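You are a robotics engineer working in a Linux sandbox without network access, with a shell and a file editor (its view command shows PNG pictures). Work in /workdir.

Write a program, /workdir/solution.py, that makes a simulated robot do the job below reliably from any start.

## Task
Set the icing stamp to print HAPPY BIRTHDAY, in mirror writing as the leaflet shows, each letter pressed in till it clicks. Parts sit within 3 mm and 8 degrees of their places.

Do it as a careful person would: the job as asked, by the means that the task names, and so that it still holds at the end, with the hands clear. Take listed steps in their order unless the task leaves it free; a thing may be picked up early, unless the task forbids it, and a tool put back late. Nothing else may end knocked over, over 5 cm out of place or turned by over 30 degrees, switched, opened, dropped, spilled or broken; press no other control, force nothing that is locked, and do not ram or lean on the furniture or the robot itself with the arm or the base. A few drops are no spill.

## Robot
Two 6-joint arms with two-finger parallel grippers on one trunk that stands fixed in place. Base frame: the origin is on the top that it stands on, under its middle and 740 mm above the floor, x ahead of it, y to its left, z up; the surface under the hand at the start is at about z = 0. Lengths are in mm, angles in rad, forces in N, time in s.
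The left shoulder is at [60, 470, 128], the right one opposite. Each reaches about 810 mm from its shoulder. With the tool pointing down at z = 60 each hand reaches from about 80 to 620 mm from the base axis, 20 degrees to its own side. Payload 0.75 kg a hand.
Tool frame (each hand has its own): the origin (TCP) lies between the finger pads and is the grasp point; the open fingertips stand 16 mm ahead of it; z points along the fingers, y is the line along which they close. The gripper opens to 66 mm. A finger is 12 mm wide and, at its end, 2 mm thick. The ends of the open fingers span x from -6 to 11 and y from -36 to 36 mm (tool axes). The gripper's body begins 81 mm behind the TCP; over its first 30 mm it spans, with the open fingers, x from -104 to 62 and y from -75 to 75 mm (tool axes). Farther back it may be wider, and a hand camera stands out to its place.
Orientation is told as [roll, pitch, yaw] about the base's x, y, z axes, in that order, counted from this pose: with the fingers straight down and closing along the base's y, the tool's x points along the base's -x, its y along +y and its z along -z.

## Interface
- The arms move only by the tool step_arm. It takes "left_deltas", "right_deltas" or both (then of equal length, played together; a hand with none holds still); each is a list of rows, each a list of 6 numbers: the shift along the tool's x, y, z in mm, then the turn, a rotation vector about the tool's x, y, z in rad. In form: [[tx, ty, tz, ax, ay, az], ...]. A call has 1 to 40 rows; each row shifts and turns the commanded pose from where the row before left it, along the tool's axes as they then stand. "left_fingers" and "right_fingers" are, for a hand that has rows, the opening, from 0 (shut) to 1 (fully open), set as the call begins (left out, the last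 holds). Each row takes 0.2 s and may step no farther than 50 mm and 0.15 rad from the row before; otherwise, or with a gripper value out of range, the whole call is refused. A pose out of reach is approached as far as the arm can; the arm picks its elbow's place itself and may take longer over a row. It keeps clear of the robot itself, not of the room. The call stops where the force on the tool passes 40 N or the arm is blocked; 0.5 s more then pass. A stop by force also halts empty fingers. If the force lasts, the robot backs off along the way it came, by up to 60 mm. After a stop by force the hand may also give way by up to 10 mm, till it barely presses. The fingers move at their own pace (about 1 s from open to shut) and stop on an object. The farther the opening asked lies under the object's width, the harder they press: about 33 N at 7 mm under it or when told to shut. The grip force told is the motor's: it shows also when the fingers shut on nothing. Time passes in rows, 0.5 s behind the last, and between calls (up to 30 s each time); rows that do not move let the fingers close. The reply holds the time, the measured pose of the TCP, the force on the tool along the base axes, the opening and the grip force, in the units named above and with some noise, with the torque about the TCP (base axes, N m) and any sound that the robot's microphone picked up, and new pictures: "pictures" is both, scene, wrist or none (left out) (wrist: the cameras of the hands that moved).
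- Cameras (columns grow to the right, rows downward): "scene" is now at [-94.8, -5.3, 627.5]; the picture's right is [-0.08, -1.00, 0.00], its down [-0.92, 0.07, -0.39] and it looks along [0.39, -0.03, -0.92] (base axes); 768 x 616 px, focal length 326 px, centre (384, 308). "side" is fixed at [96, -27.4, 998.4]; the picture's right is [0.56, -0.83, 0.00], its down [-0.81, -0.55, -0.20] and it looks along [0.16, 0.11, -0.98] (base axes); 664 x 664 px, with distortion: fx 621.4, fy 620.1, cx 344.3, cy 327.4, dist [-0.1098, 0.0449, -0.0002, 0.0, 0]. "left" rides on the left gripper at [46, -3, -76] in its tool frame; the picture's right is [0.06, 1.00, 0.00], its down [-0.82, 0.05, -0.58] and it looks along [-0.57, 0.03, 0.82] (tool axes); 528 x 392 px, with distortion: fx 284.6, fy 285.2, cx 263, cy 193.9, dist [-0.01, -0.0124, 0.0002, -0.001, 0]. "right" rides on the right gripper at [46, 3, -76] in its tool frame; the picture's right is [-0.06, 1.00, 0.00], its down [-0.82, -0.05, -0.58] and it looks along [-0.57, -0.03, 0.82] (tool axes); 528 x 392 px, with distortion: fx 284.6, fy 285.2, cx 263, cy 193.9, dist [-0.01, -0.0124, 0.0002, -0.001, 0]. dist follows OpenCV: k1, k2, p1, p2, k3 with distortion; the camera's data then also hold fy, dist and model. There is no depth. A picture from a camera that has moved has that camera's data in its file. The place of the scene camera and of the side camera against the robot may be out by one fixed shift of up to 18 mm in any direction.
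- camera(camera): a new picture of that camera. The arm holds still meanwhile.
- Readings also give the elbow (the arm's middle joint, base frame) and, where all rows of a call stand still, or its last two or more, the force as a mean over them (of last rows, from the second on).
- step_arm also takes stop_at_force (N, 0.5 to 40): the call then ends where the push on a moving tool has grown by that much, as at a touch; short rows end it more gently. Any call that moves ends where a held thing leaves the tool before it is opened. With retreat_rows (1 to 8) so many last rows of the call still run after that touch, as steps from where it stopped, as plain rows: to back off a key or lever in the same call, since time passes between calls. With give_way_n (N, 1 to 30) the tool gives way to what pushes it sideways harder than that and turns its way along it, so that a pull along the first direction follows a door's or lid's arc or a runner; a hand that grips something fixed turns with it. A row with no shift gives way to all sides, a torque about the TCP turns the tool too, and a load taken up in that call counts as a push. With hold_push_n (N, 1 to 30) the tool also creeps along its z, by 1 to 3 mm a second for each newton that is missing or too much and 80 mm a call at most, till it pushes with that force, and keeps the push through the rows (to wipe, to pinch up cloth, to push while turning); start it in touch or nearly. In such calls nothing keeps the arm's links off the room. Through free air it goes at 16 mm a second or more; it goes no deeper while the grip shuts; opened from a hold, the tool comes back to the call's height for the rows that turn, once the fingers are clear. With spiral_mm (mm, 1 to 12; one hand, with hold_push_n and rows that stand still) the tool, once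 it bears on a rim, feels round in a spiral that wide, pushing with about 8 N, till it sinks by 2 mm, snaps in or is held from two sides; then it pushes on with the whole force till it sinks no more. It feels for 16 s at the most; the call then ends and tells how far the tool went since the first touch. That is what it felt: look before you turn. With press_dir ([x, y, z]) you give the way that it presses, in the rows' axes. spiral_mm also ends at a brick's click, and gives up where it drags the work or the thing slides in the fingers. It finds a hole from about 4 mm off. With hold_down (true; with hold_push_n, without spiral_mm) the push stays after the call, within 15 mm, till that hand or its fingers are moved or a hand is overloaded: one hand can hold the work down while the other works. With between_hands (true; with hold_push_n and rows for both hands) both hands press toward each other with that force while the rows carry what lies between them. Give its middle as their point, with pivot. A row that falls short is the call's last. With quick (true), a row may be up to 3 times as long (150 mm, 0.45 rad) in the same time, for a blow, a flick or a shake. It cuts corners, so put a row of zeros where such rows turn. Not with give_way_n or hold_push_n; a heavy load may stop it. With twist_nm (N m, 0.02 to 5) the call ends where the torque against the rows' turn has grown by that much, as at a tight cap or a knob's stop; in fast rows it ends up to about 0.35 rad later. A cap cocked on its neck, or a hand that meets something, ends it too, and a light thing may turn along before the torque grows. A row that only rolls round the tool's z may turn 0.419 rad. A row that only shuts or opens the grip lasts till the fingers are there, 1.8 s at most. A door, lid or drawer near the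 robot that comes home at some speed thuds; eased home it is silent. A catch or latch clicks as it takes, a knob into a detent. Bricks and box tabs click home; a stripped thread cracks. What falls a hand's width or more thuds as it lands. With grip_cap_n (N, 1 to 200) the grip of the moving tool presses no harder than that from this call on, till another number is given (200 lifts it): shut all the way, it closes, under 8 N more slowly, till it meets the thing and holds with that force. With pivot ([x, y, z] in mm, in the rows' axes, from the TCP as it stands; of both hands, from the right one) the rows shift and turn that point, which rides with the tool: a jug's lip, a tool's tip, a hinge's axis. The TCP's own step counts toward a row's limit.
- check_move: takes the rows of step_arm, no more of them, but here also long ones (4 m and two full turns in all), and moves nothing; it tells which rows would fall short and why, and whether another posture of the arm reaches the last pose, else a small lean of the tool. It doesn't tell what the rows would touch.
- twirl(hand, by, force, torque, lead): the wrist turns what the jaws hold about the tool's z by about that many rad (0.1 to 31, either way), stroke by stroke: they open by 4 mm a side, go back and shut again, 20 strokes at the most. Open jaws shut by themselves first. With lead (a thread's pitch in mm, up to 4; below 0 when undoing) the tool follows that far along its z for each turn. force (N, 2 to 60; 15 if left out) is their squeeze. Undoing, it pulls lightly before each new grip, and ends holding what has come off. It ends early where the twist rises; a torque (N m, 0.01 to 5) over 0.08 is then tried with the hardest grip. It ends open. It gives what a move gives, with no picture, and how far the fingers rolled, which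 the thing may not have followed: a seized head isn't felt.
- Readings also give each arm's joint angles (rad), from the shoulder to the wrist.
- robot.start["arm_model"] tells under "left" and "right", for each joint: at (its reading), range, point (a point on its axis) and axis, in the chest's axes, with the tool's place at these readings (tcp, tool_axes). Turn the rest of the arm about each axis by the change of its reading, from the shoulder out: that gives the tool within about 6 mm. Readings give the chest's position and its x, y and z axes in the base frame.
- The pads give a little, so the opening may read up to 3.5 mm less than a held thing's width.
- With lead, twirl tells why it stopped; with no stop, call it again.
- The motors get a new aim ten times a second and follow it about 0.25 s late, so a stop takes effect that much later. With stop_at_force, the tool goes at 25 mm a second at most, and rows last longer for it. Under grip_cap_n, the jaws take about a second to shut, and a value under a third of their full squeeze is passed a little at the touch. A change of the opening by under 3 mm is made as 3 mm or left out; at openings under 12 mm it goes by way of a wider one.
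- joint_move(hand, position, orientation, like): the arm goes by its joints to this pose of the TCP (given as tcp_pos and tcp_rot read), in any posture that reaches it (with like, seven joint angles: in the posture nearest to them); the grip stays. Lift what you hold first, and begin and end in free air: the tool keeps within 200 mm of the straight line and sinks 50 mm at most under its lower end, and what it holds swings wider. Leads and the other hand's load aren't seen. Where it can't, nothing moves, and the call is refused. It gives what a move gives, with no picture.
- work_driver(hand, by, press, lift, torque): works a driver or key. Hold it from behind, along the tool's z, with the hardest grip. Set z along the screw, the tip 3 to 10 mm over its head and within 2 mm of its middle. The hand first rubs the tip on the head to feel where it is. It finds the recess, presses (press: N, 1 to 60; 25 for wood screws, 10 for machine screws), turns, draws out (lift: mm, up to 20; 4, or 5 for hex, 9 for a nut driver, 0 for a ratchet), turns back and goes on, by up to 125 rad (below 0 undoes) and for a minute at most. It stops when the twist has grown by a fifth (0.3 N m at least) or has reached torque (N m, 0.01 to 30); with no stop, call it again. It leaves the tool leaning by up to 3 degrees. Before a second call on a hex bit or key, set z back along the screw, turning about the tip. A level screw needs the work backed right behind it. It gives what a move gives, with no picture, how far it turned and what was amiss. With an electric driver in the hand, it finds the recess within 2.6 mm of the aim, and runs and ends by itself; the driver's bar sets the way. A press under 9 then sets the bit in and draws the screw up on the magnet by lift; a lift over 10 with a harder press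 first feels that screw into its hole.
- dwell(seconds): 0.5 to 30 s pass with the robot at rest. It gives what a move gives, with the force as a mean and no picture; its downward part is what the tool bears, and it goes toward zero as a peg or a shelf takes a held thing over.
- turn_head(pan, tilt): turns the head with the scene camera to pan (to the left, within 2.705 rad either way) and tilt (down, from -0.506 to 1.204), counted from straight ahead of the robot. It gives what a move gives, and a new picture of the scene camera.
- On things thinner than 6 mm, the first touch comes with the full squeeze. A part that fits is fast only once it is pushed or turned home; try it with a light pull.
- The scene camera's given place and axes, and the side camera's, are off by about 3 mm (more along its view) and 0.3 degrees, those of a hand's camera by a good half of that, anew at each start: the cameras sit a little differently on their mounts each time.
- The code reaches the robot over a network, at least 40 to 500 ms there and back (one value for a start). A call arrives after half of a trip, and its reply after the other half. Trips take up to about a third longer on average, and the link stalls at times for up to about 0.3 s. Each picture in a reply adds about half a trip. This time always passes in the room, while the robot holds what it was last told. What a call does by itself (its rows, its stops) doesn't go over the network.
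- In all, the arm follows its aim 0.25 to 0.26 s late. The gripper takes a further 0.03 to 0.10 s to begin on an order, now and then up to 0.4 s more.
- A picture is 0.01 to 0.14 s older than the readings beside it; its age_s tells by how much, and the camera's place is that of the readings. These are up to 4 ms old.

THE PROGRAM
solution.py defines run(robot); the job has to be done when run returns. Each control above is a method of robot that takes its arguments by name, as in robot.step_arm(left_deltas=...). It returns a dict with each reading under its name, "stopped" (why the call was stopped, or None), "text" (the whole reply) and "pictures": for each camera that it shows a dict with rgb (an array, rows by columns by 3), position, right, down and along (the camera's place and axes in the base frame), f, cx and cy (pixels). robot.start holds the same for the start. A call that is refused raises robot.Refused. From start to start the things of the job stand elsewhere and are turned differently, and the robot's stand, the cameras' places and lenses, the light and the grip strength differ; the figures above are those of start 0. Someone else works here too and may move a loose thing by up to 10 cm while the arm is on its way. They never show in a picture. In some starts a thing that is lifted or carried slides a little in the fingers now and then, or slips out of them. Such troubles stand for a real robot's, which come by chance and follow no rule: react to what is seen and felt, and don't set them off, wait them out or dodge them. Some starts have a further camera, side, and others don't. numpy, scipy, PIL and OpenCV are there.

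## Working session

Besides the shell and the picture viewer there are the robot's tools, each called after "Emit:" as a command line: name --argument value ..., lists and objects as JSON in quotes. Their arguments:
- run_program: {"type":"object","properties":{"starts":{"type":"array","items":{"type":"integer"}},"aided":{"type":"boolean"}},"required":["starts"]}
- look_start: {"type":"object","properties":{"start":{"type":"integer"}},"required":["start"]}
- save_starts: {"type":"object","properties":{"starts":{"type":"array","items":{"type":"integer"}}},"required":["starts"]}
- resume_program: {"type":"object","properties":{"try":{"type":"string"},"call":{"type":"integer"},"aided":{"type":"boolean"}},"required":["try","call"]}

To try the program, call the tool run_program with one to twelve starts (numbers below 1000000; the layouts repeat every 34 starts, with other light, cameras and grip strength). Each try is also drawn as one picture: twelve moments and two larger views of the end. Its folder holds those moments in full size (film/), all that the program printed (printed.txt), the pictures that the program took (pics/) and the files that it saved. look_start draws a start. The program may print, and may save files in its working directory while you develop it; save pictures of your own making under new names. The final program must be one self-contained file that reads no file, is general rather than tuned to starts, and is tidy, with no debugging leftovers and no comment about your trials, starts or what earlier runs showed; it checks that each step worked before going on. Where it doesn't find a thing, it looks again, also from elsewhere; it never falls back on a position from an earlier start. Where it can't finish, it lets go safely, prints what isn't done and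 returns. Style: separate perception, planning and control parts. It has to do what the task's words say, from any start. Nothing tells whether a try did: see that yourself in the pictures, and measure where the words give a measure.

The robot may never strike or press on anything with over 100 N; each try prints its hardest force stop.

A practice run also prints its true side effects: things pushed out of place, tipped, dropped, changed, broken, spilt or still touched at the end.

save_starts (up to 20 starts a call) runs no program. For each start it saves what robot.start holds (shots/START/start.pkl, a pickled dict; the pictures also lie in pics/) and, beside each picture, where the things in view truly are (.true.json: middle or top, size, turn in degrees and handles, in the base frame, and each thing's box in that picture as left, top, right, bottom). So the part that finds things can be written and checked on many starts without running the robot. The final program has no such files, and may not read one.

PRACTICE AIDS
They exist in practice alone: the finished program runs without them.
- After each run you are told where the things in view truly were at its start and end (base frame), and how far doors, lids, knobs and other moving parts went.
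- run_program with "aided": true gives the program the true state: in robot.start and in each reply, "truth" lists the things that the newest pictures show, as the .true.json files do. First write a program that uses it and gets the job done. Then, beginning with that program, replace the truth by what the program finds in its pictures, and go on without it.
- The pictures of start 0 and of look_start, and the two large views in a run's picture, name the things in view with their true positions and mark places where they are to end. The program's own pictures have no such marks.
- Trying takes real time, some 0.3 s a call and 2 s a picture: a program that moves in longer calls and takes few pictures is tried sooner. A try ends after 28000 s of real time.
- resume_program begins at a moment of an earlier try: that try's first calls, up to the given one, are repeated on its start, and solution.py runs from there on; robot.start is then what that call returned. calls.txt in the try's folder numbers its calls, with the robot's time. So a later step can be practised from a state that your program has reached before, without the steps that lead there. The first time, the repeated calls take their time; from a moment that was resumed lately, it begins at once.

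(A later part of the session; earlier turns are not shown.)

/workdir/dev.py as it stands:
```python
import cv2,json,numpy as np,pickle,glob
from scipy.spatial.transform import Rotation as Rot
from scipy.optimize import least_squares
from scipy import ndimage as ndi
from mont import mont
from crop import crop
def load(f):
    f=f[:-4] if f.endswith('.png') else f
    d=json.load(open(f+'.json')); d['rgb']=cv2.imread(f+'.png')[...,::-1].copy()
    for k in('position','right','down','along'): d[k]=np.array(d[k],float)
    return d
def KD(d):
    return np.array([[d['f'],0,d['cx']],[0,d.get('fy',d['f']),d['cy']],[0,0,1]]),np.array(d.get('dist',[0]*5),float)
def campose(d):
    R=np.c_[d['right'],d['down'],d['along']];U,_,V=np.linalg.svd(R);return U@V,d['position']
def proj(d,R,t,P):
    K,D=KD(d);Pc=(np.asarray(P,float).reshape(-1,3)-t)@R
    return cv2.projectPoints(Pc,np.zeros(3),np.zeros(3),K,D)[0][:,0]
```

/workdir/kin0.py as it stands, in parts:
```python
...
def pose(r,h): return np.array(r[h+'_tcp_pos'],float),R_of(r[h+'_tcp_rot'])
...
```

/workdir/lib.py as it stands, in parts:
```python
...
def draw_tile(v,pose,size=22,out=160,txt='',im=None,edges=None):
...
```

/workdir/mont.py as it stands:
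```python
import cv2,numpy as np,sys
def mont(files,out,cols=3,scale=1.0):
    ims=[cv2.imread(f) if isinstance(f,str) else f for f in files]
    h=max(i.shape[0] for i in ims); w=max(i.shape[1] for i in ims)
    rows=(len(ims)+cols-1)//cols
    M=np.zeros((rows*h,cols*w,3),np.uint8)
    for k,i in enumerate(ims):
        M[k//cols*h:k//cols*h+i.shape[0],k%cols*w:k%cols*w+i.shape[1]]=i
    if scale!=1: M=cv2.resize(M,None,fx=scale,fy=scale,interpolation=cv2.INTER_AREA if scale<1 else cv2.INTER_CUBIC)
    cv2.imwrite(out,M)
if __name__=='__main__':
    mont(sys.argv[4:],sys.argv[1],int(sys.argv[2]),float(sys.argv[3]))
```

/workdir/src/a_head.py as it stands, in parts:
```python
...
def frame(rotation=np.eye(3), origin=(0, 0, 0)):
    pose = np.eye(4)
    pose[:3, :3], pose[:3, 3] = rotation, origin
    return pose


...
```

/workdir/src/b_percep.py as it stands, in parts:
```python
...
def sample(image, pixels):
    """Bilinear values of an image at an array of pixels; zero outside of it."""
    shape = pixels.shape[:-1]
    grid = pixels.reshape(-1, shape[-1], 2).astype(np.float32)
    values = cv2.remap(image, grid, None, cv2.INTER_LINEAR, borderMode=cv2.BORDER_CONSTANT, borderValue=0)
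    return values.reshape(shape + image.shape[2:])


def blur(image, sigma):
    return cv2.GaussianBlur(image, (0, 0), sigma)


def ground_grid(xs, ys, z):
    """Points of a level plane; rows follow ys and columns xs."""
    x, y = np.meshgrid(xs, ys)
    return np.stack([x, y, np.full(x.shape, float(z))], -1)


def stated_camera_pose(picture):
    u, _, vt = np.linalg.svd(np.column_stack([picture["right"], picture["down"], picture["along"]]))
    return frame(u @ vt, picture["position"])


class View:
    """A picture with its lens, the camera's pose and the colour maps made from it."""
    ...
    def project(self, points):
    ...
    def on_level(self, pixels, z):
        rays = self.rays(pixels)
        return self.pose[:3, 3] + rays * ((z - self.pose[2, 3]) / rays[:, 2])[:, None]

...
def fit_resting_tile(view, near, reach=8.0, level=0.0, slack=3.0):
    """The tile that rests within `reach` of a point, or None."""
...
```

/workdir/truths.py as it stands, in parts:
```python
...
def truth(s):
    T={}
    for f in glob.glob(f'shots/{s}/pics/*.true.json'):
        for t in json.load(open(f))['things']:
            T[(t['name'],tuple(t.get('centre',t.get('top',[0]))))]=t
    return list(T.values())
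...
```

```bash
cd /workdir && cat src/b_percep.py && cat lib.py
```

```text
# =============================================================================
# Perception
# =============================================================================
def sample(image, pixels):
    """Bilinear values of an image at an array of pixels; zero outside of it."""
    shape = pixels.shape[:-1]
    grid = pixels.reshape(-1, shape[-1], 2).astype(np.float32)
    values = cv2.remap(image, grid, None, cv2.INTER_LINEAR, borderMode=cv2.BORDER_CONSTANT, borderValue=0)
    return values.reshape(shape + image.shape[2:])


def blur(image, sigma):
    return cv2.GaussianBlur(image, (0, 0), sigma)


def ground_grid(xs, ys, z):
    """Points of a level plane; rows follow ys and columns xs."""
    x, y = np.meshgrid(xs, ys)
    return np.stack([x, y, np.full(x.shape, float(z))], -1)


def stated_camera_pose(picture):
    u, _, vt = np.linalg.svd(np.column_stack([picture["right"], picture["down"], picture["along"]]))
    return frame(u @ vt, picture["position"])


class View:
    """A picture with its lens, the camera's pose and the colour maps made from it."""

    def __init__(self, picture, pose):
        self.rgb = blur(np.asarray(picture["rgb"], np.float32), 0.6)
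        self.pose = pose
        self.focal = np.array([picture["f"], picture.get("fy", picture["f"])], float)
        self.centre = np.array([picture["cx"], picture["cy"]], float)
        self.dist = np.array(picture.get("dist", [0] * 5), float)

    def project(self, points):
        local = (np.asarray(points) - self.pose[:3, 3]) @ self.pose[:3, :3]
        depth = np.maximum(local[..., 2], 1e-3)
        x, y = local[..., 0] / depth, local[..., 1] / depth
        r2 = np.minimum(x * x + y * y, 2.5)
        k1, k2, p1, p2, k3 = self.dist
        gain = 1 + r2 * (k1 + r2 * (k2 + r2 * k3))
        bent = [x * gain + 2 * p1 * x * y + p2 * (r2 + 2 * x * x), y * gain + 2 * p2 * x * y + p1 * (r2 + 2 * y * y)]
        return np.stack(bent, -1) * self.focal + self.centre

    def rays(self, pixels):
        matrix = np.array([[self.focal[0], 0, self.centre[0]], [0, self.focal[1], self.centre[1]], [0, 0, 1]])
        flat = cv2.undistortPoints(np.asarray(pixels, float).reshape(-1, 1, 2), matrix, self.dist)[:, 0]
        return unit(np.c_[flat, np.ones(len(flat))] @ self.pose[:3, :3].T)

    def on_level(self, pixels, z):
        rays = self.rays(pixels)
        return self.pose[:3, 3] + rays * ((z - self.pose[2, 3]) / rays[:, 2])[:, None]

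    def scale_at(self, point):
        """Pixels to the millimetre at a point."""
        return self.focal[0] / max((point - self.pose[:3, 3]) @ self.pose[:3, 2], 1.0)

    def shows(self, points):
        """Which points fall into the picture and are not behind a dark part of the robot."""
        return sample(self.lit, self.project(np.atleast_2d(points))) > 0.5

    @cached_property
    def white(self):
        return float(np.percentile(self.rgb[::4, ::4].max(2), 95))

    @cached_property
    def redness(self):
        return (self.rgb[..., 0] - self.rgb[..., 1]) / (self.rgb[..., 0] + self.rgb[..., 1] + 30)

    @cached_property
    def lit(self):
        return ((self.rgb.max(2) > 0.36 * self.white) | (self.redness > 0.17)).astype(np.float32)

    @cached_property
    def pink(self):
        return ((self.redness > 0.115) & (self.rgb[..., 2] > 0.92 * self.rgb[..., 1])).astype(np.float32)

    @cached_property
    def tones(self):
        """Brightness and two colour differences, weighted so that equal steps count alike."""
        mix = np.array([[0.33, 0.34, 0.33], [1.1, 0.0, -1.1], [0.4, -0.4, 0.0]], np.float32)
        return cv2.transform(self.rgb, mix) / np.float32(self.white)


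# ---- Fitting a model's edges to a picture -----------------------------------
@dataclass
class Edges:
    """Points on a model's edges, with `response(view, pixels)` peaking where a profile crosses such an edge."""
    points: np.ndarray
    tangents: np.ndarray
    response: object


@dataclass
class Fit:
    pose: np.ndarray
    matched: int
    expected: int
    covariance: np.ndarray

    @property
    def share(self):
        return self.matched / max(self.expected, 1)


PROFILE_STEP = 0.5


def slope(profiles):
    return np.gradient(profiles, PROFILE_STEP, axis=1)


def any_step(view, pixels):
    inside = sample(np.ones(view.rgb.shape[:2], np.float32), pixels).min(1, keepdims=True) > 0.99
    return np.linalg.norm(slope(sample(view.tones, pixels)), axis=2) * inside / 0.02


def step_to_bright(view, pixels):
    return slope(sample(view.tones, pixels)[..., 0]) / 0.05


def step_to_rim(view, pixels):
    green = sample(view.rgb, pixels)[..., 1]
    on_plate = sample(view.pink, pixels).min(1, keepdims=True) > 0.5
    return slope(green) / (green.mean(1, keepdims=True) + 10) * on_plate / 0.035


def edge_pixels(view, pose, edges):
    """Where the edge points fall in the picture, and the normals there (to the right of each tangent)."""
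    pixels = view.project(apply(pose, edges.points))
    along = unit(view.project(apply(pose, edges.points + 0.3 * edges.tangents)) - pixels)
    return pixels, np.c_[-along[:, 1], along[:, 0]]


def snap(view, pose, edges, radius):
    """The nearest strong edge across each model point: its pixel, the normal and a weight."""
    pixels, normals = edge_pixels(view, pose, edges)
    offsets = np.arange(-radius - PROFILE_STEP, radius + 1.5 * PROFILE_STEP, PROFILE_STEP)
    value = edges.response(view, pixels[:, None] + offsets[:, None] * normals[:, None])
    left, middle, right = value[:, :-2], value[:, 1:-1], value[:, 2:]
    peaks = np.where((middle >= left) & (middle > right) & (middle > 0.6), middle, 0)
    merit = peaks / (peaks + 2) * np.exp(-0.5 * (offsets[1:-1] / radius) ** 2)
    best = (np.arange(len(pixels)), merit.argmax(1))
    curve = np.minimum(left[best] - 2 * middle[best] + right[best], -1e-6)
    fine = np.clip(0.5 * (left[best] - right[best]) / curve, -0.5, 0.5)
    found = pixels + (offsets[1:-1][best[1]] + fine * PROFILE_STEP)[:, None] * normals
    return found, normals, peaks[best] / (peaks[best] + 1)


def fit_pose(view, start, model, spread, radii):
    """Moves a pose till the edges of `model(pose)` lie on the picture's.

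    `spread` is how far the pose may be from `start`: three turns, three shifts.
    """
    pose, prior = start, np.diag(np.asarray(spread, float) ** -2)
    for radius in radii:
        groups = model(pose)
        points = np.vstack([edges.points for edges in groups])
        found, normals, trust = map(np.concatenate, zip(*(snap(view, pose, edges, radius) for edges in groups)))
        for _ in range(3):
            world = apply(pose, points)
            pixels = view.project(world)
            miss = ((found - pixels) * normals).sum(1)
            pull = np.stack([((view.project(world + 0.01 * axis) - pixels) * normals).sum(1) * 100
                             for axis in (X, Y, Z)], 1)
            jacobian = np.c_[np.cross(world - pose[:3, 3], pull), pull]
            weight = trust / (1 + (miss / (0.3 * radius)) ** 2) / 0.4 ** 2
            information = jacobian.T @ (jacobian * weight[:, None]) + prior
            step = np.linalg.solve(information, jacobian.T @ (weight * miss) - prior @ difference(pose, start))
            pose = frame(from_rotvec(step[:3]) @ pose[:3, :3], pose[:3, 3] + step[3:])
    hit = (trust > 0) & (abs(miss) < 0.9)
    return Fit(pose, int(hit.sum()), int((hit | view.shows(world)).sum()), np.linalg.inv(information))


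def line_edges(lines, count, response, inset=0.14):
    lines = np.asarray(lines, float)
    fractions = np.linspace(inset, 1 - inset, count)[None, :, None]
    span = (lines[:, 1] - lines[:, 0])[:, None]
    points = lines[:, :1] + fractions * span
    return Edges(points.reshape(-1, 3), np.repeat(unit(span[:, 0]), count, 0), response)


def best_shift(view, pose, groups, reach):
    """The shift in the picture, up to `reach` pixels, at which the edges respond most, and that response."""
    offsets = np.arange(-reach, reach + 1.0)
    shifts = np.stack(np.meshgrid(offsets, offsets), -1).reshape(-1, 2)
    total, count = np.zeros(len(shifts)), 0
    for edges in groups:
        pixels, normals = edge_pixels(view, pose, edges)
        extent = int(1.42 * reach) + 2
        steps = np.arange(-extent, extent + PROFILE_STEP, PROFILE_STEP)
        value = np.maximum(edges.response(view, pixels[:, None] + steps[:, None] * normals[:, None]), 0)
        index = np.rint((normals @ shifts.T + extent) / PROFILE_STEP).astype(int)
        total += np.take_along_axis(value / (value + 2), index, 1).sum(0)
        count += len(pixels)
    return shifts[total.argmax()], total.max() / count


def slid(view, pose, shift):
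    """A pose moved across the line of sight by a shift in pixels."""
    origin = pose[:3, 3]
    ray = view.rays(view.project(origin) + shift)[0]
    return frame(pose[:3, :3], view.pose[:3, 3] + ray * np.linalg.norm(origin - view.pose[:3, 3]))


# ---- The fingers ------------------------------------------------------------
def fit_fingers(view):
    """Pose of the open fingers in a view whose camera pose is given in the tool frame."""
    one = list(zip(FINGER_OUTLINE[:-1], FINGER_OUTLINE[1:]))
    other = [(b * [1, -1, 1], a * [1, -1, 1]) for a, b in one]
    groups = [line_edges(one + other, 10, step_to_bright, 0.2)]
    start = slid(view, frame(), best_shift(view, frame(), groups, 14)[0])
    return fit_pose(view, start, lambda _: groups, [0.002] * 3 + [4] * 3, (6, 4, 3, 2))


# ---- The stamp --------------------------------------------------------------
def mouth_edges(sockets):
    corners = MOUTH * np.array([[-1, -1], [1, -1], [1, 1], [-1, 1], [-1, -1]])
    lines = [[(*(centre + a), RIM), (*(centre + b), RIM)] for centre in sockets for a, b in zip(corners, corners[1:])]
    return line_edges(lines, 5, step_to_rim)


def stamp_pattern(yaw):
    """Bright rims with dark insides, and the plate, as seen from above at one pixel a millimetre."""
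    span = np.arange(-110.0, 111.0)
    local = ground_grid(span, span, 0) @ rot_z(yaw)
    outside = np.min([(abs(local[..., :2] - centre) - MOUTH).max(2) for centre in SOCKETS], 0)
    rims = ((outside > 0) & (outside < 2.5)).astype(np.float32) - ((outside < 0) & (outside > -3))
    return rims, (abs(local[..., :2]) < PLATE_HALF).all(2).astype(np.float32)


def search_stamp(view, centre, yaws, reach, rises=(0,)):
    """The level pose near `centre` at which the stamp's pattern matches best, and its score (1 is perfect)."""
    span = np.arange(-110.0 - reach, 111.0 + reach)
    patterns = [stamp_pattern(yaw) for yaw in yaws]
    best = (-np.inf, None)
    for rise in rises:
        pixels = view.project(ground_grid(centre[0] + span, centre[1] + span, RIM + rise))
        pink, green = sample(view.pink, pixels), np.log(sample(view.rgb, pixels)[..., 1] + 10)
        core = (cv2.erode(pink, np.ones((3, 3))) > 0.9).astype(np.float32)
        relief = np.clip((green - blur(green * core, 3) / (blur(core, 3) + 1e-3)) / 0.08, -1, 1) * core
        colour = pink - (1 - pink) * sample(view.lit, pixels)
        for yaw, (rims, plate) in zip(yaws, patterns):
            match = cv2.matchTemplate(relief, rims, cv2.TM_CCORR) + 0.4 * cv2.matchTemplate(colour, plate, cv2.TM_CCORR)
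            _, peak, _, (column, row) = cv2.minMaxLoc(match / (abs(rims).sum() + 0.4 * plate.sum()))
            if peak > best[0]:
                best = (peak, frame(rot_z(yaw), (centre[0] + column - reach, centre[1] + row - reach, rise)))
    return best


def find_stamp(view):
    """The stamp anywhere on the table, or None."""
    xs, ys = np.arange(-60.0, 640.0, 2), np.arange(-300.0, 640.0, 2)
    pink = sample(view.pink, view.project(ground_grid(xs, ys, RIM))) > 0.5
    count, labels, stats, _ = cv2.connectedComponentsWithStats(pink.astype(np.uint8))
    best = (0.35, None)
    for label in range(1, count):
        if not 5000 < 4 * stats[label, cv2.CC_STAT_AREA] < 30000:
            continue
        rows, columns = np.nonzero(labels == label)
        centre, (long, short), angle = cv2.minAreaRect(np.c_[xs[columns], ys[rows]].astype(np.float32))
        yaw = angle * DEG + (np.pi / 2 if long < short else 0)
        yaws = [yaw + half + turn * DEG for half in (0, np.pi) for turn in np.arange(-4, 4.1, 1)]
        best = max(best, search_stamp(view, centre, yaws, 20, (-14, 0, 14)), key=lambda found: found[0])
    return best[1]


def fit_stamp(view, guess, spread, radii, empty=None):
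    """Fits the mouths of the (empty) sockets; the pose turns about the middle of the rims."""
    edges = mouth_edges(SOCKETS if empty is None else SOCKETS[empty])
    edges.points[:, 2] -= RIM
    fit = fit_pose(view, guess @ frame(origin=RIM * Z), lambda _: [edges], spread, radii)
    fit.pose = fit.pose @ frame(origin=-RIM * Z)
    return fit


# ---- Tiles ------------------------------------------------------------------
def tile_edges(view, pose, half=TILE_HALF, count=7):
    """The edges of a rounded box that the camera can see."""
    eye = apply(inverse(pose), view.pose[:3, 3])
    core = half - TILE_ROUND
    lines = []
    for along, first, second in ((0, 1, 2), (1, 2, 0), (2, 0, 1)):
        for signs in product((-1, 1), repeat=2):
            normals = np.eye(3)[[first, second]] * np.array(signs)[:, None]
            middle = normals.sum(0) * core
            facing = normals @ unit(eye - middle)
            if facing.max() < 0.1:
                continue
            outward = unit(normals.sum(0))
            if facing.min() < 0.1:
                outward = unit(np.cross(eye - middle, np.eye(3)[along]))
                outward *= np.sign(outward @ normals[facing.argmin()])
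            reach = np.eye(3)[along] * half
            lines.append([middle + TILE_ROUND * outward + side * reach for side in (-1, 1)])
    return line_edges(lines, count, any_step)


def hits_box(eye, rays, low, high):
    """Distance along each ray to a box, infinite where it misses."""
    a, b = (low - eye) / (rays + 1e-9), (high - eye) / (rays + 1e-9)
    enter, leave = np.minimum(a, b).max(-1), np.maximum(a, b).min(-1)
    return np.where(enter < leave, enter, np.inf)


def letter_evidence(view, poses):
    """For each pose of one tile, how well the red in the picture agrees with where its letter would show."""
    centre = poses[0][:3, 3]
    span = np.arange(-21, 21.1, 0.5) * view.scale_at(centre)
    pixels = view.project(centre) + np.stack(np.meshgrid(span, span), -1)
    red = np.clip((sample(view.redness, pixels).ravel() - 0.1) / 0.12, 0, 1)
    rays = view.rays(pixels)
    scores = []
    for pose in poses:
        eye, local = apply(inverse(pose), view.pose[:3, 3]), rays @ pose[:3, :3]
        body = hits_box(eye, local, -TILE_HALF, TILE_HALF)
        low, high = np.r_[-LETTER_HALF, TILE_HALF[2]], np.r_[LETTER_HALF, TILE_HALF[2] + LETTER_HEIGHT]
        shown = hits_box(eye, local, low, high) < body
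        near = hits_box(eye, local, low - [1, 1, 0], high + 1) < body + 1
        scores.append(0.25 * (red[near].sum() - 0.2 * max(shown.sum() - 4 * red[near].sum(), 0)))
    return np.array(scores)


def rest_height(rotation):
    """Height of a tile's middle over the surface that it rests on."""
    return float(abs(rotation[2]) @ TILE_HALF + (LETTER_HEIGHT if rotation[2, 2] < -0.9 else 0))


ON_SIDE = rot_y(np.pi / 2)
UPRIGHT = np.eye(3)
SAME_BOX = [rot_x(quarter * np.pi / 2) for quarter in range(4)]


@dataclass
class Sighting:
    """A tile as fitted in one picture; `sure` tells that the side of the letter is known."""
    pose: np.ndarray
    share: float
    contrast: float
    sure: bool


def fit_resting_tile(view, near, reach=8.0, level=0.0, slack=3.0):
    """The tile that rests within `reach` of a point, or None."""
    pixels = int(np.ceil((reach + 3) * view.scale_at(near)))
    trials = []
    for rest, yaws in ((ON_SIDE, np.arange(0, 90, 6)), (UPRIGHT, np.arange(0, 180, 6))):
        guesses = []
        for yaw in yaws * DEG:
            pose = frame(rot_z(yaw) @ rest, (near[0], near[1], level + rest_height(rest)))
            shift, response = best_shift(view, pose, [tile_edges(view, pose, count=5)], pixels)
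            origin = view.on_level(view.project(pose[:3, 3]) + shift, pose[2, 3])[0]
            guesses.append((response, frame(pose[:3, :3], origin)))
        trials += [pose for _, pose in sorted(guesses, key=lambda guess: -guess[0])[:2]]
    best = None
    for pose in trials:
        fit = fit_pose(view, pose, lambda p: [tile_edges(view, p)], [DEG, DEG, 0.2, 9, 9, slack], (3, 2.5, 2, 1.5))
        contrast = best_shift(view, fit.pose, [tile_edges(view, fit.pose)], 0)[1]
        merit = contrast + 0.5 * fit.share - 0.02 * ((fit.pose[2, 3] - pose[2, 3]) / slack) ** 2
        if best is None or merit > best[0]:
            best = (merit, fit, contrast)
    _, fit, contrast = best
    if fit.share < 0.6 or contrast < 0.3 or fit.matched < 20:
        return None
    poses = [fit.pose @ frame(turn) for turn in SAME_BOX]
    scores = letter_evidence(view, poses)
    first, second = np.argsort(-scores)[:2]
    return Sighting(poses[first], fit.share, contrast, bool(scores[first] - scores[second] > 2.5))


import glob as _g
for _f in sorted(_g.glob('/workdir/src/*.py')): exec(compile(open(_f).read(),_f,'exec'))
import pickle,json,glob,sys,time
from mont import mont
np.set_printoptions(linewidth=200,suppress=True,precision=2)
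def tool_of(r,h): return frame(Rotation.from_euler('xyz',r[h+'_tcp_rot']).as_matrix()@TOOL_DOWN,r[h+'_tcp_pos'])
def draw_tile(v,pose,size=22,out=160,txt='',im=None,edges=None):
    c=v.project(pose[:3,3]);s=out/(2*size*v.scale_at(pose[:3,3]))
    M=np.array([[s,0,out/2-s*c[0]],[0,s,out/2-s*c[1]]]);im=cv2.warpAffine(v.rgb[...,::-1].astype(np.uint8),M,(out,out),flags=cv2.INTER_CUBIC)
    f=lambda P:((v.project(apply(pose,P))-c)*s+out/2).round().astype(int)
    for e in edges or [tile_edges(v,pose)]:
        for p in f(e.points): cv2.circle(im,tuple(map(int,p)),1,(0,200,0),-1)
    a,b=f(np.array([[0,0,10],[0,0,18.]]));cv2.line(im,tuple(map(int,a)),tuple(map(int,b)),(255,0,0),1)
    cv2.putText(im,txt,(2,12),0,.42,(0,0,0),1);return im
```

```bash
cd /workdir && cat kin0.py && cat c2.py && cat truths.py && cat mont.py && cat s2.py
```

```text
import numpy as np, pickle, time
from scipy.spatial.transform import Rotation as Rot
D=np.diag([-1.,1,-1])
def rx(a): c,s=np.cos(a),np.sin(a); return np.array([[1,0,0],[0,c,-s],[0,s,c]])
def ry(a): c,s=np.cos(a),np.sin(a); return np.array([[c,0,s],[0,1,0],[-s,0,c]])
def rz(a): c,s=np.cos(a),np.sin(a); return np.array([[c,-s,0],[s,c,0],[0,0,1]])
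T0=np.array([[0,0,1],[0,1,0],[-1,0,0.]])
def R_of(rpy): return Rot.from_euler('xyz',rpy).as_matrix()@D
def pose(r,h): return np.array(r[h+'_tcp_pos'],float),R_of(r[h+'_tcp_rot'])
def joints(r,h): return np.array(r[h+'_joint angles'])[[0,1,3,4,5,6]]
def ori(yaw,tilt=0): return rz(yaw)@ry(-tilt)@D
LO=np.array([-3.05,-1.81,.035,-3.05,-1.83,-3.05]);HI=np.array([3.05,1.22,3.1,3.05,2.199,3.05])
class Kin:
    def __init__(s,h):
        s.s=-1 if h=='left' else 1; s.sh=np.array([60,-470.*s.s,128]); s.a=np.hypot(59.55,300); s.off=np.arctan2(59.55,300); s.b=300.; s.c=199.8
    def chain(s,q):
        Z=rz(s.s*q[0]); e=s.sh+Z@ry(q[1]+s.off)@[0,0,s.a]; F=Z@ry(q[1]+q[2]-np.pi/2); w=e+F[:,0]*s.b
        R=F@rx(s.s*q[3])@ry(q[4])@rx(s.s*q[5])@T0
        return e,w,w+R[:,2]*s.c,R
    def fk(s,q): return s.chain(q)[2:]
    def ik(s,p,R):
        w=p-R[:,2]*s.c-s.sh; az=np.arctan2(w[1],w[0]); r=np.hypot(w[0],w[1]); L=np.linalg.norm(w)
        if L>s.a+s.b-.01 or L<100: return None
        A=np.arccos((s.a**2+L*L-s.b**2)/(2*s.a*L)); B=np.arccos((s.a**2+s.b**2-L*L)/(2*s.a*s.b))
        q1=np.arctan2(r,w[2])-A-s.off; q2=np.pi-B+s.off
        M=(rz(az)@ry(q1+q2-np.pi/2)).T@R@T0.T
        return np.array([s.s*az,q1,q2,s.s*np.arctan2(M[1,0],-M[2,0]),np.arccos(np.clip(M[0,0],-1,1)),s.s*np.arctan2(M[0,1],M[0,2])])
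class Arm(Kin):
    def __init__(s,robot,h):
        Kin.__init__(s,h);s.robot=robot;s.h=h;s.p,s.R=pose(robot.start,h);s.log=[];s.r=robot.start
    def rows(s,poses):
        rows=[];p,R=s.p,s.R
        for p2,R2 in poses:
            rows.append([float(x) for x in (*(R.T@(p2-p)),*Rot.from_matrix(R.T@R2).as_rotvec())]);p,R=p2,R2
        return rows
    def play(s,poses,pic=None,rest=1,tag='',**kw):
        poses=list(poses)+[poses[-1]]*rest
        while poses:
            part,poses=poses[:40],poses[40:]
            k=dict(kw)
            if pic and not poses: k['pictures']=pic
            r=s.robot.step_arm(**{s.h+'_deltas':s.rows(part)},**k)
            s.p,s.R=part[-1]
            if r['stopped']: print('STOP',r['stopped'])
        s.r=r;s.log.append((s.p,s.R,r,tag));return r
    def jpath(s,q0,q1):
        for n in range(1,200):
            P=[s.fk(q0+(q1-q0)*i/n) for i in range(n+1)]
            if all(np.linalg.norm(a[0]-b[0])<42 and Rot.from_matrix(a[1].T@b[1]).magnitude()<.145 for a,b in zip(P,P[1:])): return P[1:]
    def goq(s,q,**kw): return s.play(s.jpath(s.ik(s.p,s.R),q),**kw)
    def go(s,p,R,**kw):
        p=np.array(p,float);rv=Rot.from_matrix(s.R.T@R).as_rotvec()
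        n=int(max(1,np.ceil(np.linalg.norm(p-s.p)/35),np.ceil(np.linalg.norm(rv)/0.13)))
        return s.play([(s.p+(p-s.p)*i/n,s.R@Rot.from_rotvec(rv*i/n).as_matrix()) for i in range(1,n+1)],**kw)
G=np.array([[0,36,16],[0,-36,16],[0,75,-81],[0,-75,-81],[-104,25,-81],[-104,-25,-81],[62,25,-81],[62,-25,-81],[0,0,-230],[50,0,-200],[-50,0,-200],[0,50,-200],[0,-50,-200],[-104,0,-130]])
def free(p,R,front,zmin=62):
    P=p+G@R.T
    return (P[:,2]>zmin).all() and (P[:,0]<front-25+.45*P[:,2]).all() and (np.hypot(P[:,0],P[:,1])>70).all() and (np.hypot(P[:,0]-60,abs(P[:,1])-470)>150).all() and (P[:,1]<600).all()
def run(robot):
    L=Arm(robot,'left');Rr=Arm(robot,'right')
    T=robot.start['truth']
    if isinstance(T,dict): T=T['things']
    Rr.go(Rr.p+[0,0,110],Rr.R)
    Rr.goq(Rr.ik(np.array([300,-400,330.]),ori(.3)))
    def ok(A,q): return q is not None and not((q<LO+.1).any() or (q>HI-.1).any() or q[4]<.25 or abs(q[3])>1.7)
    for A in (L,Rr):
      for t in T:
        if 'tile' not in t['name']: continue
        c=np.array(t['centre'],float)
        if (A is L)!=(c[1]>-40): continue
        for sg in (1,-1) if t['tilt'] else (1,):
          for tilt,d in ((.45,135),(.3,125),(.1,125),(-.2,150)) if t['tilt'] else ((-.4,150),):
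            R=ori(np.radians(t['yaw']+90*sg),tilt)
            p=c-R@(np.array([46,0,-76])+d*np.array([-.25,0,.968]))
            q=A.ik(p,R)
            if not ok(A,q) or not free(p,R,443,50): continue
            qa=A.ik(A.p+[0,0,60],A.R);qb=A.ik(p+[0,0,60],R)
            if qa is None or not ok(A,qb): continue
            path=A.jpath(A.ik(A.p,A.R),qa)+A.jpath(qa,qb)+A.jpath(qb,q)
            if not all(free(*x,443,48) for x in path): continue
            A.play(path,pic='wrist',tag=t);break
      A.go(A.p+[0,0,100],A.R)
      if A is L: L.goq(L.ik(np.array([260,480,330.]),ori(0)))
    Rr.goq(Rr.ik(np.array([250,-330,250.]),ori(np.pi/2,.95)))
    for yaw in (0,-np.pi/2):
        L.goq(L.ik(np.array([250,30,130.]),ori(yaw)))
        r=robot.camera(camera='right');L.log.append((L.p,L.R,r,'side'))
    L.goq(L.ik(np.array([200,60,130.]),ori(np.pi,0)))
    for w in (.7,.5,.4,.3,.15,0):
        r=L.play([(L.p,L.R)]*5,pic='wrist',tag='fingers',left_fingers=w);print(w,r['left_width'],r['left_grasp_force'])
    for A in (L,Rr):
        for e in A.log: e[2].pop('truth',None)
    pickle.dump((L.log,Rr.log,T),open('log.pkl','wb'))
import json,glob,pickle,sys
def truth(s):
    T={}
    for f in glob.glob(f'shots/{s}/pics/*.true.json'):
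        for t in json.load(open(f))['things']:
            T[(t['name'],tuple(t.get('centre',t.get('top',[0]))))]=t
    return list(T.values())
if __name__=='__main__':
  for s in range(20,34):
    st=pickle.load(open(f'shots/{s}/start.pkl','rb'))
    print('==',s,list(st['pictures']),st['left_tcp_pos'],st['right_tcp_pos'],st['head pan, tilt'],st['pictures']['scene']['position'],st['pictures']['scene']['f'],st['pictures']['left']['f'])
    o=[]
    for t in truth(s):
        n=t['name']
        if 'tile' in n: o.append(f"{n[0]}({t['centre'][0]:.0f},{t['centre'][1]:.0f},{t['centre'][2]:.0f};{t['yaw']:.0f},{t['tilt']})")
        else: print('   ',n,t.get('centre'),t.get('size'),t.get('yaw'))
    print('   ',' '.join(o))
import cv2,numpy as np,sys
def mont(files,out,cols=3,scale=1.0):
    ims=[cv2.imread(f) if isinstance(f,str) else f for f in files]
    h=max(i.shape[0] for i in ims); w=max(i.shape[1] for i in ims)
    rows=(len(ims)+cols-1)//cols
    M=np.zeros((rows*h,cols*w,3),np.uint8)
    for k,i in enumerate(ims):
        M[k//cols*h:k//cols*h+i.shape[0],k%cols*w:k%cols*w+i.shape[1]]=i
    if scale!=1: M=cv2.resize(M,None,fx=scale,fy=scale,interpolation=cv2.INTER_AREA if scale<1 else cv2.INTER_CUBIC)
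    cv2.imwrite(out,M)
if __name__=='__main__':
    mont(sys.argv[4:],sys.argv[1],int(sys.argv[2]),float(sys.argv[3]))
from dev import *
from kin0 import *
import sys
np.set_printoptions(linewidth=200,suppress=True,precision=2)
def torque(K,q):
    e,w,p,R=K.chain(q);Z=rz(K.s*q[0]);F=Z@ry(q[1]+q[2]-np.pi/2);W=F@rx(K.s*q[3])
    ms=[(K.sh+(e-K.sh)*.68,.79,1),(e+F[:,0]*105,.32,2),(e+F[:,0]*250,.41,3),(w+R[:,2]*45,.115,4),(p+R@[-25,0,-100],.6,5)]
    ax=[(K.sh,np.array([0,0,K.s])),(K.sh,Z[:,1]),(e,Z[:,1]),(w,F[:,0]*K.s),(w,W[:,1]),(w,R[:,2]*K.s)]
    return np.array([sum(np.cross(c-o,[0,0,-m*9.81])@a for c,m,k in ms if k>=j)/1000 for j,(o,a) in enumerate(ax)])
for run in sys.argv[1:]:
  out,st=pickle.load(open(f'runs/{run}/fit.pkl','rb'))
  for h in('left',):
    K=Kin(h);O=[o for o in out if o['h']==h and o['n']>90]
    for o in O:
        o['q']=K.ik(*o['tool']);o['tau']=torque(K,o['q']);o['e']=K.ik(*o['cmd'])-o['q']
    def res(z,mode,show=False):
        off=z[:6];mt=z[6:12];fl=z[12:18];bl=z[18:24];sp=z[24:27];be=z[27:33];out=[]
        Rs=rz(np.radians(st['yaw'])+sp[2]);ts=np.array([*st['centre'][:2],0])+[sp[0],sp[1],0]
        for o in O:
            p,R=K.fk(o['q']+off+fl*o['tau']+bl*np.tanh(o['tau']/.03)+be*o['e']);p=p+R@mt[3:];R=R@Rot.from_rotvec(mt[:3]).as_matrix()
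            p0,R0=o['tool'];Q=R@R0.T
            Re=Q@o['R'];te=p+Q@(o['t']+o['R']@[0,0,33]-p0)
            out.append(np.r_[Rot.from_matrix(Re@Rs.T).as_rotvec()*57.3/.4,te-ts-[0,0,33]])
        out=np.array(out)
        if show: return out*[.4,.4,.4,1,1,1]
        sg=np.r_[[.1]*6,[.004]*3,[1.5]*3,[.05 if 'f' in mode else 1e-6]*6,[.05 if 'b' in mode else 1e-6]*6,.3,.3,.005,[3 if 'e' in mode else 1e-6]*6]
        return np.r_[out.ravel(),z/sg]
    for mode in('','f','fb','fbe'):
        s=least_squares(res,np.zeros(33),args=(mode,),loss='soft_l1',x_scale='jac');z=s.x;r=res(z,mode,True)
        print(run,h,mode,'rms',np.sqrt((r**2).mean(0)),'\n  off',np.degrees(z[:6]),'mount',np.degrees(z[6:9]),z[9:12],'flex',np.degrees(z[12:18]),'bl',np.degrees(z[18:24]),'e',z[27:])
    print(np.c_[r,[o['tau'] for o in O]][:12])
```

View /workdir/start0/pics/000_scene.png

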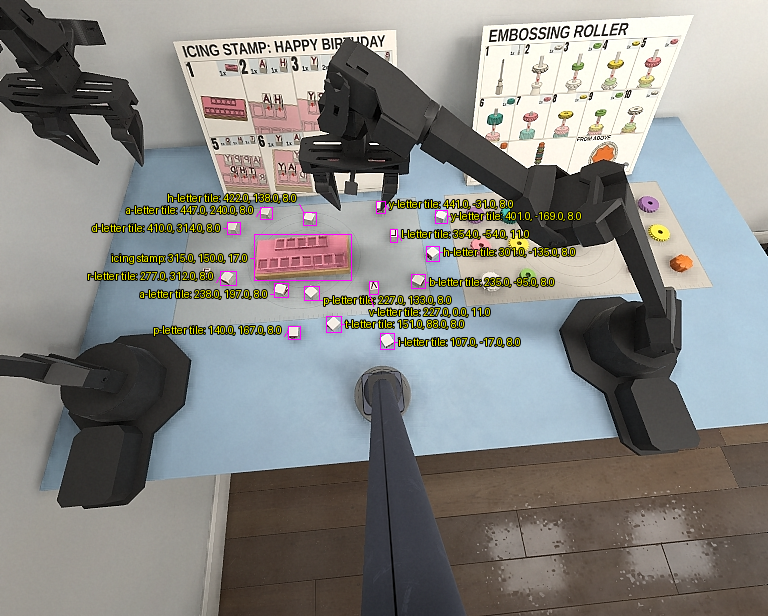

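```bash
cd /workdir && cat t6.py; ls runs/006_start10 runs/006_start10/pics | head -60; cat runs/006_start10/printed.txt | head -20; python -c "
from truths import *
for t in truth(0): print(t)
"
```

```text
exec(open('lib.py').read())
o=[]
for s in range(34):
    st=pickle.load(open(f'shots/{s}/start.pkl','rb'))
    for h in('left','right'):
        p=st['pictures'][h];v=View(p,inverse(tool_of(st,h))@stated_camera_pose(p));f=fit_fingers(v);o.append([*f.pose[:3,3],f.matched])
    t0=time.time();p=st['pictures']['scene'];v=View(p,stated_camera_pose(p));S=find_stamp(v)
    t=[t for t in json.load(open(f'shots/{s}/pics/000_scene.true.json'))['things'] if t['name']=='icing stamp'][0]
    print(s,None if S is None else (S[:3,3]-[*t['centre'][:2],0],round(wrap(heading(S[:3,0])-t['yaw']*DEG)/DEG,1)),round(time.time()-t0,1),np.array(o[-2:]).ravel())
o=np.array(o);print(o.mean(0),o.std(0))
runs/006_start10:
calls.txt
film
film.png
log.pkl
pics
printed.txt
solution.py

runs/006_start10/pics:
000_left.json
000_left.png
000_right.json
000_right.png
000_scene.json
000_scene.png
000_side.json
000_side.png
003_left.json
003_left.png
005_left.json
005_left.png
007_left.json
007_left.png
008_left.json
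008_left.png
010_left.json
010_left.png
012_left.json
012_left.png
014_left.json
014_left.png
015_left.json
015_left.png
017_left.json
017_left.png
019_left.json
019_left.png
021_left.json
021_left.png
023_left.json
023_left.png
025_left.json
025_left.png
026_left.json
026_left.png
030_right.json
030_right.png
032_right.json
032_right.png
034_right.json
034_right.png
040_right.json
040_right.png
043_right.json
043_right.png
045_left.json
045_left.png
046_left.json
046_left.png
0.7 46.0 0.1
0.5 33.0 0.1
0.4 26.0 0.0
0.3 20.0 0.0
0.15 9.9 0.1
0 0.0 23.5
{'name': 'icing stamp', 'centre': [315.0, 150.0, 17.0], 'size': [204.0, 92.0, 33.0], 'yaw': -90.0, 'tilt': 0, 'foot_top_z': [0.0, 33.0], 'box': [-10, -12, 126, 68]}
{'name': 'h-letter tile', 'centre': [422.0, 138.0, 8.0], 'size': [16.0, 20.0, 23.0], 'yaw': -113.0, 'tilt': 90, 'foot_top_z': [0.0, 16.0], 'box': [26, 107, 54, 133]}
{'name': 'a-letter tile', 'centre': [238.0, 197.0, 8.0], 'size': [16.0, 20.0, 23.0], 'yaw': -21.0, 'tilt': 90, 'foot_top_z': [0.0, 16.0]}
{'name': 'p-letter tile', 'centre': [227.0, 133.0, 8.0], 'size': [16.0, 20.0, 23.0], 'yaw': -55.0, 'tilt': 90, 'foot_top_z': [0.0, 16.0]}
{'name': 'p-letter tile', 'centre': [140.0, 167.0, 8.0], 'size': [16.0, 20.0, 23.0], 'yaw': 77.0, 'tilt': 90, 'foot_top_z': [0.0, 16.0]}
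{'name': 'y-letter tile', 'centre': [401.0, -169.0, 8.0], 'size': [16.0, 20.0, 23.0], 'yaw': -96.0, 'tilt': 90, 'foot_top_z': [0.0, 16.0]}
{'name': 'b-letter tile', 'centre': [235.0, -95.0, 8.0], 'size': [16.0, 20.0, 23.0], 'yaw': -127.0, 'tilt': 90, 'foot_top_z': [0.0, 16.0]}
{'name': 'i-letter tile', 'centre': [107.0, -17.0, 8.0], 'size': [16.0, 20.0, 23.0], 'yaw': 27.0, 'tilt': 90, 'foot_top_z': [0.0, 16.0]}
{'name': 'r-letter tile', 'centre': [277.0, 312.0, 8.0], 'size': [16.0, 20.0, 23.0], 'yaw': 118.0, 'tilt': 90, 'foot_top_z': [0.0, 16.0]}
{'name': 't-letter tile', 'centre': [151.0, 88.0, 8.0], 'size': [16.0, 20.0, 23.0], 'yaw': -27.0, 'tilt': 90, 'foot_top_z': [0.0, 16.0]}
{'name': 'h-letter tile', 'centre': [301.0, -135.0, 8.0], 'size': [16.0, 20.0, 23.0], 'yaw': -53.0, 'tilt': 90, 'foot_top_z': [0.0, 16.0]}
{'name': 'd-letter tile', 'centre': [410.0, 314.0, 8.0], 'size': [16.0, 20.0, 23.0], 'yaw': -9.0, 'tilt': 90, 'foot_top_z': [0.0, 16.0], 'box': [181, 91, 201, 116]}
{'name': 'a-letter tile', 'centre': [447.0, 240.0, 8.0], 'size': [16.0, 20.0, 23.0], 'yaw': 75.0, 'tilt': 90, 'foot_top_z': [0.0, 16.0], 'box': [124, 125, 145, 136]}
{'name': 'y-letter tile', 'centre': [441.0, -31.0, 8.0], 'size': [16.0, 20.0, 23.0], 'yaw': 18.0, 'tilt': 90, 'foot_top_z': [0.0, 16.0]}
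{'name': 'v-letter tile', 'centre': [227.0, 0.0, 11.0], 'size': [16.0, 20.0, 23.0], 'yaw': 93.0, 'tilt': 0, 'foot_top_z': [0.0, 23.0]}
{'name': 'l-letter tile', 'centre': [354.0, -54.0, 11.0], 'size': [16.0, 20.0, 23.0], 'yaw': -97.0, 'tilt': 0, 'foot_top_z': [0.0, 23.0]}
```

```bash
cd /workdir && cat > t7.py <<'EOF'
exec(open('lib.py').read())
LL,RL,T=pickle.load(open('runs/006_start10/log.pkl','rb'))
ims=[]
for h,L in(('left',LL),('right',RL)):
  for p,R,r,tag in L:
    if not isinstance(tag,dict): continue
    pic=r['pictures'][h];v=View(pic,stated_camera_pose(pic))
    # find tile blob nearest
    c=np.array(tag['centre'],float)
    px=v.project(c)
    g=blur(v.rgb[...,0],3);yy,xx=np.mgrid[:g.shape[0],:g.shape[1]]
    w=g*np.exp(-((xx-px[0])**2+(yy-px[1])**2)/2/200**2);j=np.unravel_index(w.argmax(),w.shape)
    m=(g>0.93*g[j]).astype(np.uint8);n,lab=cv2.connectedComponents(m);ys,xs=np.nonzero(lab==lab[j])
    near=v.on_level([xs.mean(),ys.mean()],12)[0]
    t0=time.time();s=fit_resting_tile(v,near,8,0,15)
    if s is None: print(tag['name'],None);ims.append(draw_tile(v,frame(origin=near),txt='none'));continue
    print(h,tag['name'],tag['tilt'],s.pose[:3,3]-c,round(s.share,2),round(s.contrast,2),s.sure,s.pose[:3,2],round(time.time()-t0,2))
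    ims.append(draw_tile(v,s.pose,txt=tag['name'][0],out=200))
mont(ims,'v/a.png',6)
EOF
rm -f v/a.png; python t7.py
```

```text
left h-letter tile 90 [ 1.36 11.95 -0.24] 1.0 0.83 True [-0.25 -0.97 -0.01] 0.09
left a-letter tile 90 [-0.84  7.96  5.72] 1.0 0.83 True [-0.79  0.61  0.  ] 0.09
left p-letter tile 90 [ 0.08  6.66 -0.86] 0.75 0.68 True [0.35 0.94 0.  ] 0.09
left p-letter tile 90 [-0.32 10.94  4.6 ] 0.86 0.8 True [0.34 0.94 0.  ] 0.09
left p-letter tile 90 [-1.86  0.84  2.53] 1.0 0.81 True [0.07 1.   0.01] 0.09
left p-letter tile 90 [-3.23  7.55  4.5 ] 0.96 0.82 True [ 0.04  1.   -0.  ] 0.09
left b-letter tile 90 [-1.72  9.    2.1 ] 0.89 0.81 True [-1.   -0.03  0.  ] 0.1
left b-letter tile 90 [-0.42  2.88  1.42] 0.96 0.84 True [-1.   -0.02  0.  ] 0.1
left r-letter tile 90 [ 4.75 14.27  3.7 ] 0.86 0.8 True [ 0.99 -0.11 -0.  ] 0.09
left t-letter tile 90 [-1.31 -0.44  2.37] 1.0 0.84 False [ 0.71  0.7  -0.  ] 0.09
left t-letter tile 90 [-2.7   7.88  2.13] 0.96 0.82 True [-0.72  0.7   0.  ] 0.09
left h-letter tile 90 [ 2.63 10.14  2.13] 1.0 0.82 True [ 0.77 -0.64 -0.01] 0.09
left d-letter tile 90 [0.21 9.19 4.22] 1.0 0.83 True [-0.07 -1.   -0.01] 0.09
left a-letter tile 90 [ 24.93 -77.58  -1.4 ] 0.95 0.66 True [-0.81  0.58 -0.02] 0.11
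right y-letter tile 90 [ 0.79 -7.01  5.37] 0.89 0.78 False [ 0.57 -0.82 -0.01] 0.09
right i-letter tile 90 [-0.03 -6.6   1.26] 0.93 0.81 False [-0.25  0.97 -0.  ] 0.09
right i-letter tile 90 [ 0.   -4.01  2.76] 1.0 0.8 False [ 0.26 -0.97 -0.01] 0.09
```

View /workdir/v/a.png

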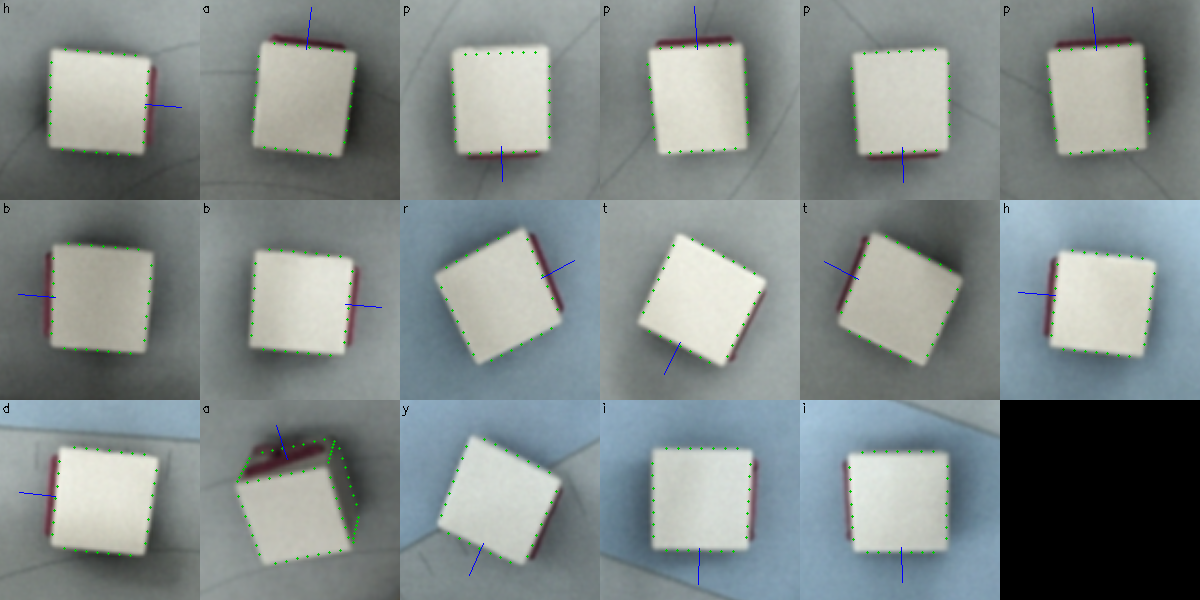

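```bash
cd /workdir && cat > t8.py <<'EOF'
exec(open('lib.py').read())
ims=[]
for s in (1,4,7,10,13,17,22,27,31):
    st=pickle.load(open(f'shots/{s}/start.pkl','rb'))
    p=st['pictures']['scene'];v=View(p,stated_camera_pose(p))
    xs,ys=np.arange(760,-40,-2.),np.arange(620,-480,-2.)
    g=ground_grid(xs,ys,0).transpose(1,0,2)
    im=sample(v.rgb,v.project(g))[...,::-1].astype(np.uint8).copy();cv2.putText(im,str(s),(5,20),0,.6,(0,0,255),2);ims.append(im)
mont(ims,'v/a.png',3)
EOF
rm -f v/a.png; python t8.py; python - <<'EOF'
import sys;sys.path.insert(0,'/workdir')
import os;os.chdir('/workdir')
from truths import *
names=set()
for s in range(34):
    for t in truth(s): names.add(t['name'])
print(names)
for t in truth(10):
    if 'tile' not in t['name']: print(t)
EOF
```

```text
{'d-letter tile', 'p-letter tile', 'leaflet', 'v-letter tile', 'icing stamp', 'y-letter tile', 'h-letter tile', 'b-letter tile', 'i-letter tile', 'r-letter tile', 'l-letter tile', 'zigzag ring', 'a-letter tile', 'roller handle', 't-letter tile'}
{'name': 'icing stamp', 'centre': [255.0, 163.0, 17.0], 'size': [204.0, 92.0, 33.0], 'yaw': -92.0, 'tilt': 0, 'foot_top_z': [0.0, 33.0], 'box': [43, -13, 222, 59]}
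{'name': 'leaflet', 'centre': [539.0, -460.0, 133.0], 'size': [420.0, 193.0, 265.0], 'yaw': -90.0, 'tilt': 0, 'foot_top_z': [0.0, 265.0]}
{'name': 'roller handle', 'centre': [285.0, -460.0, 103.0], 'size': [30.0, 30.0, 196.0], 'yaw': -90.0, 'tilt': 0, 'foot_top_z': [5.0, 201.0]}
```

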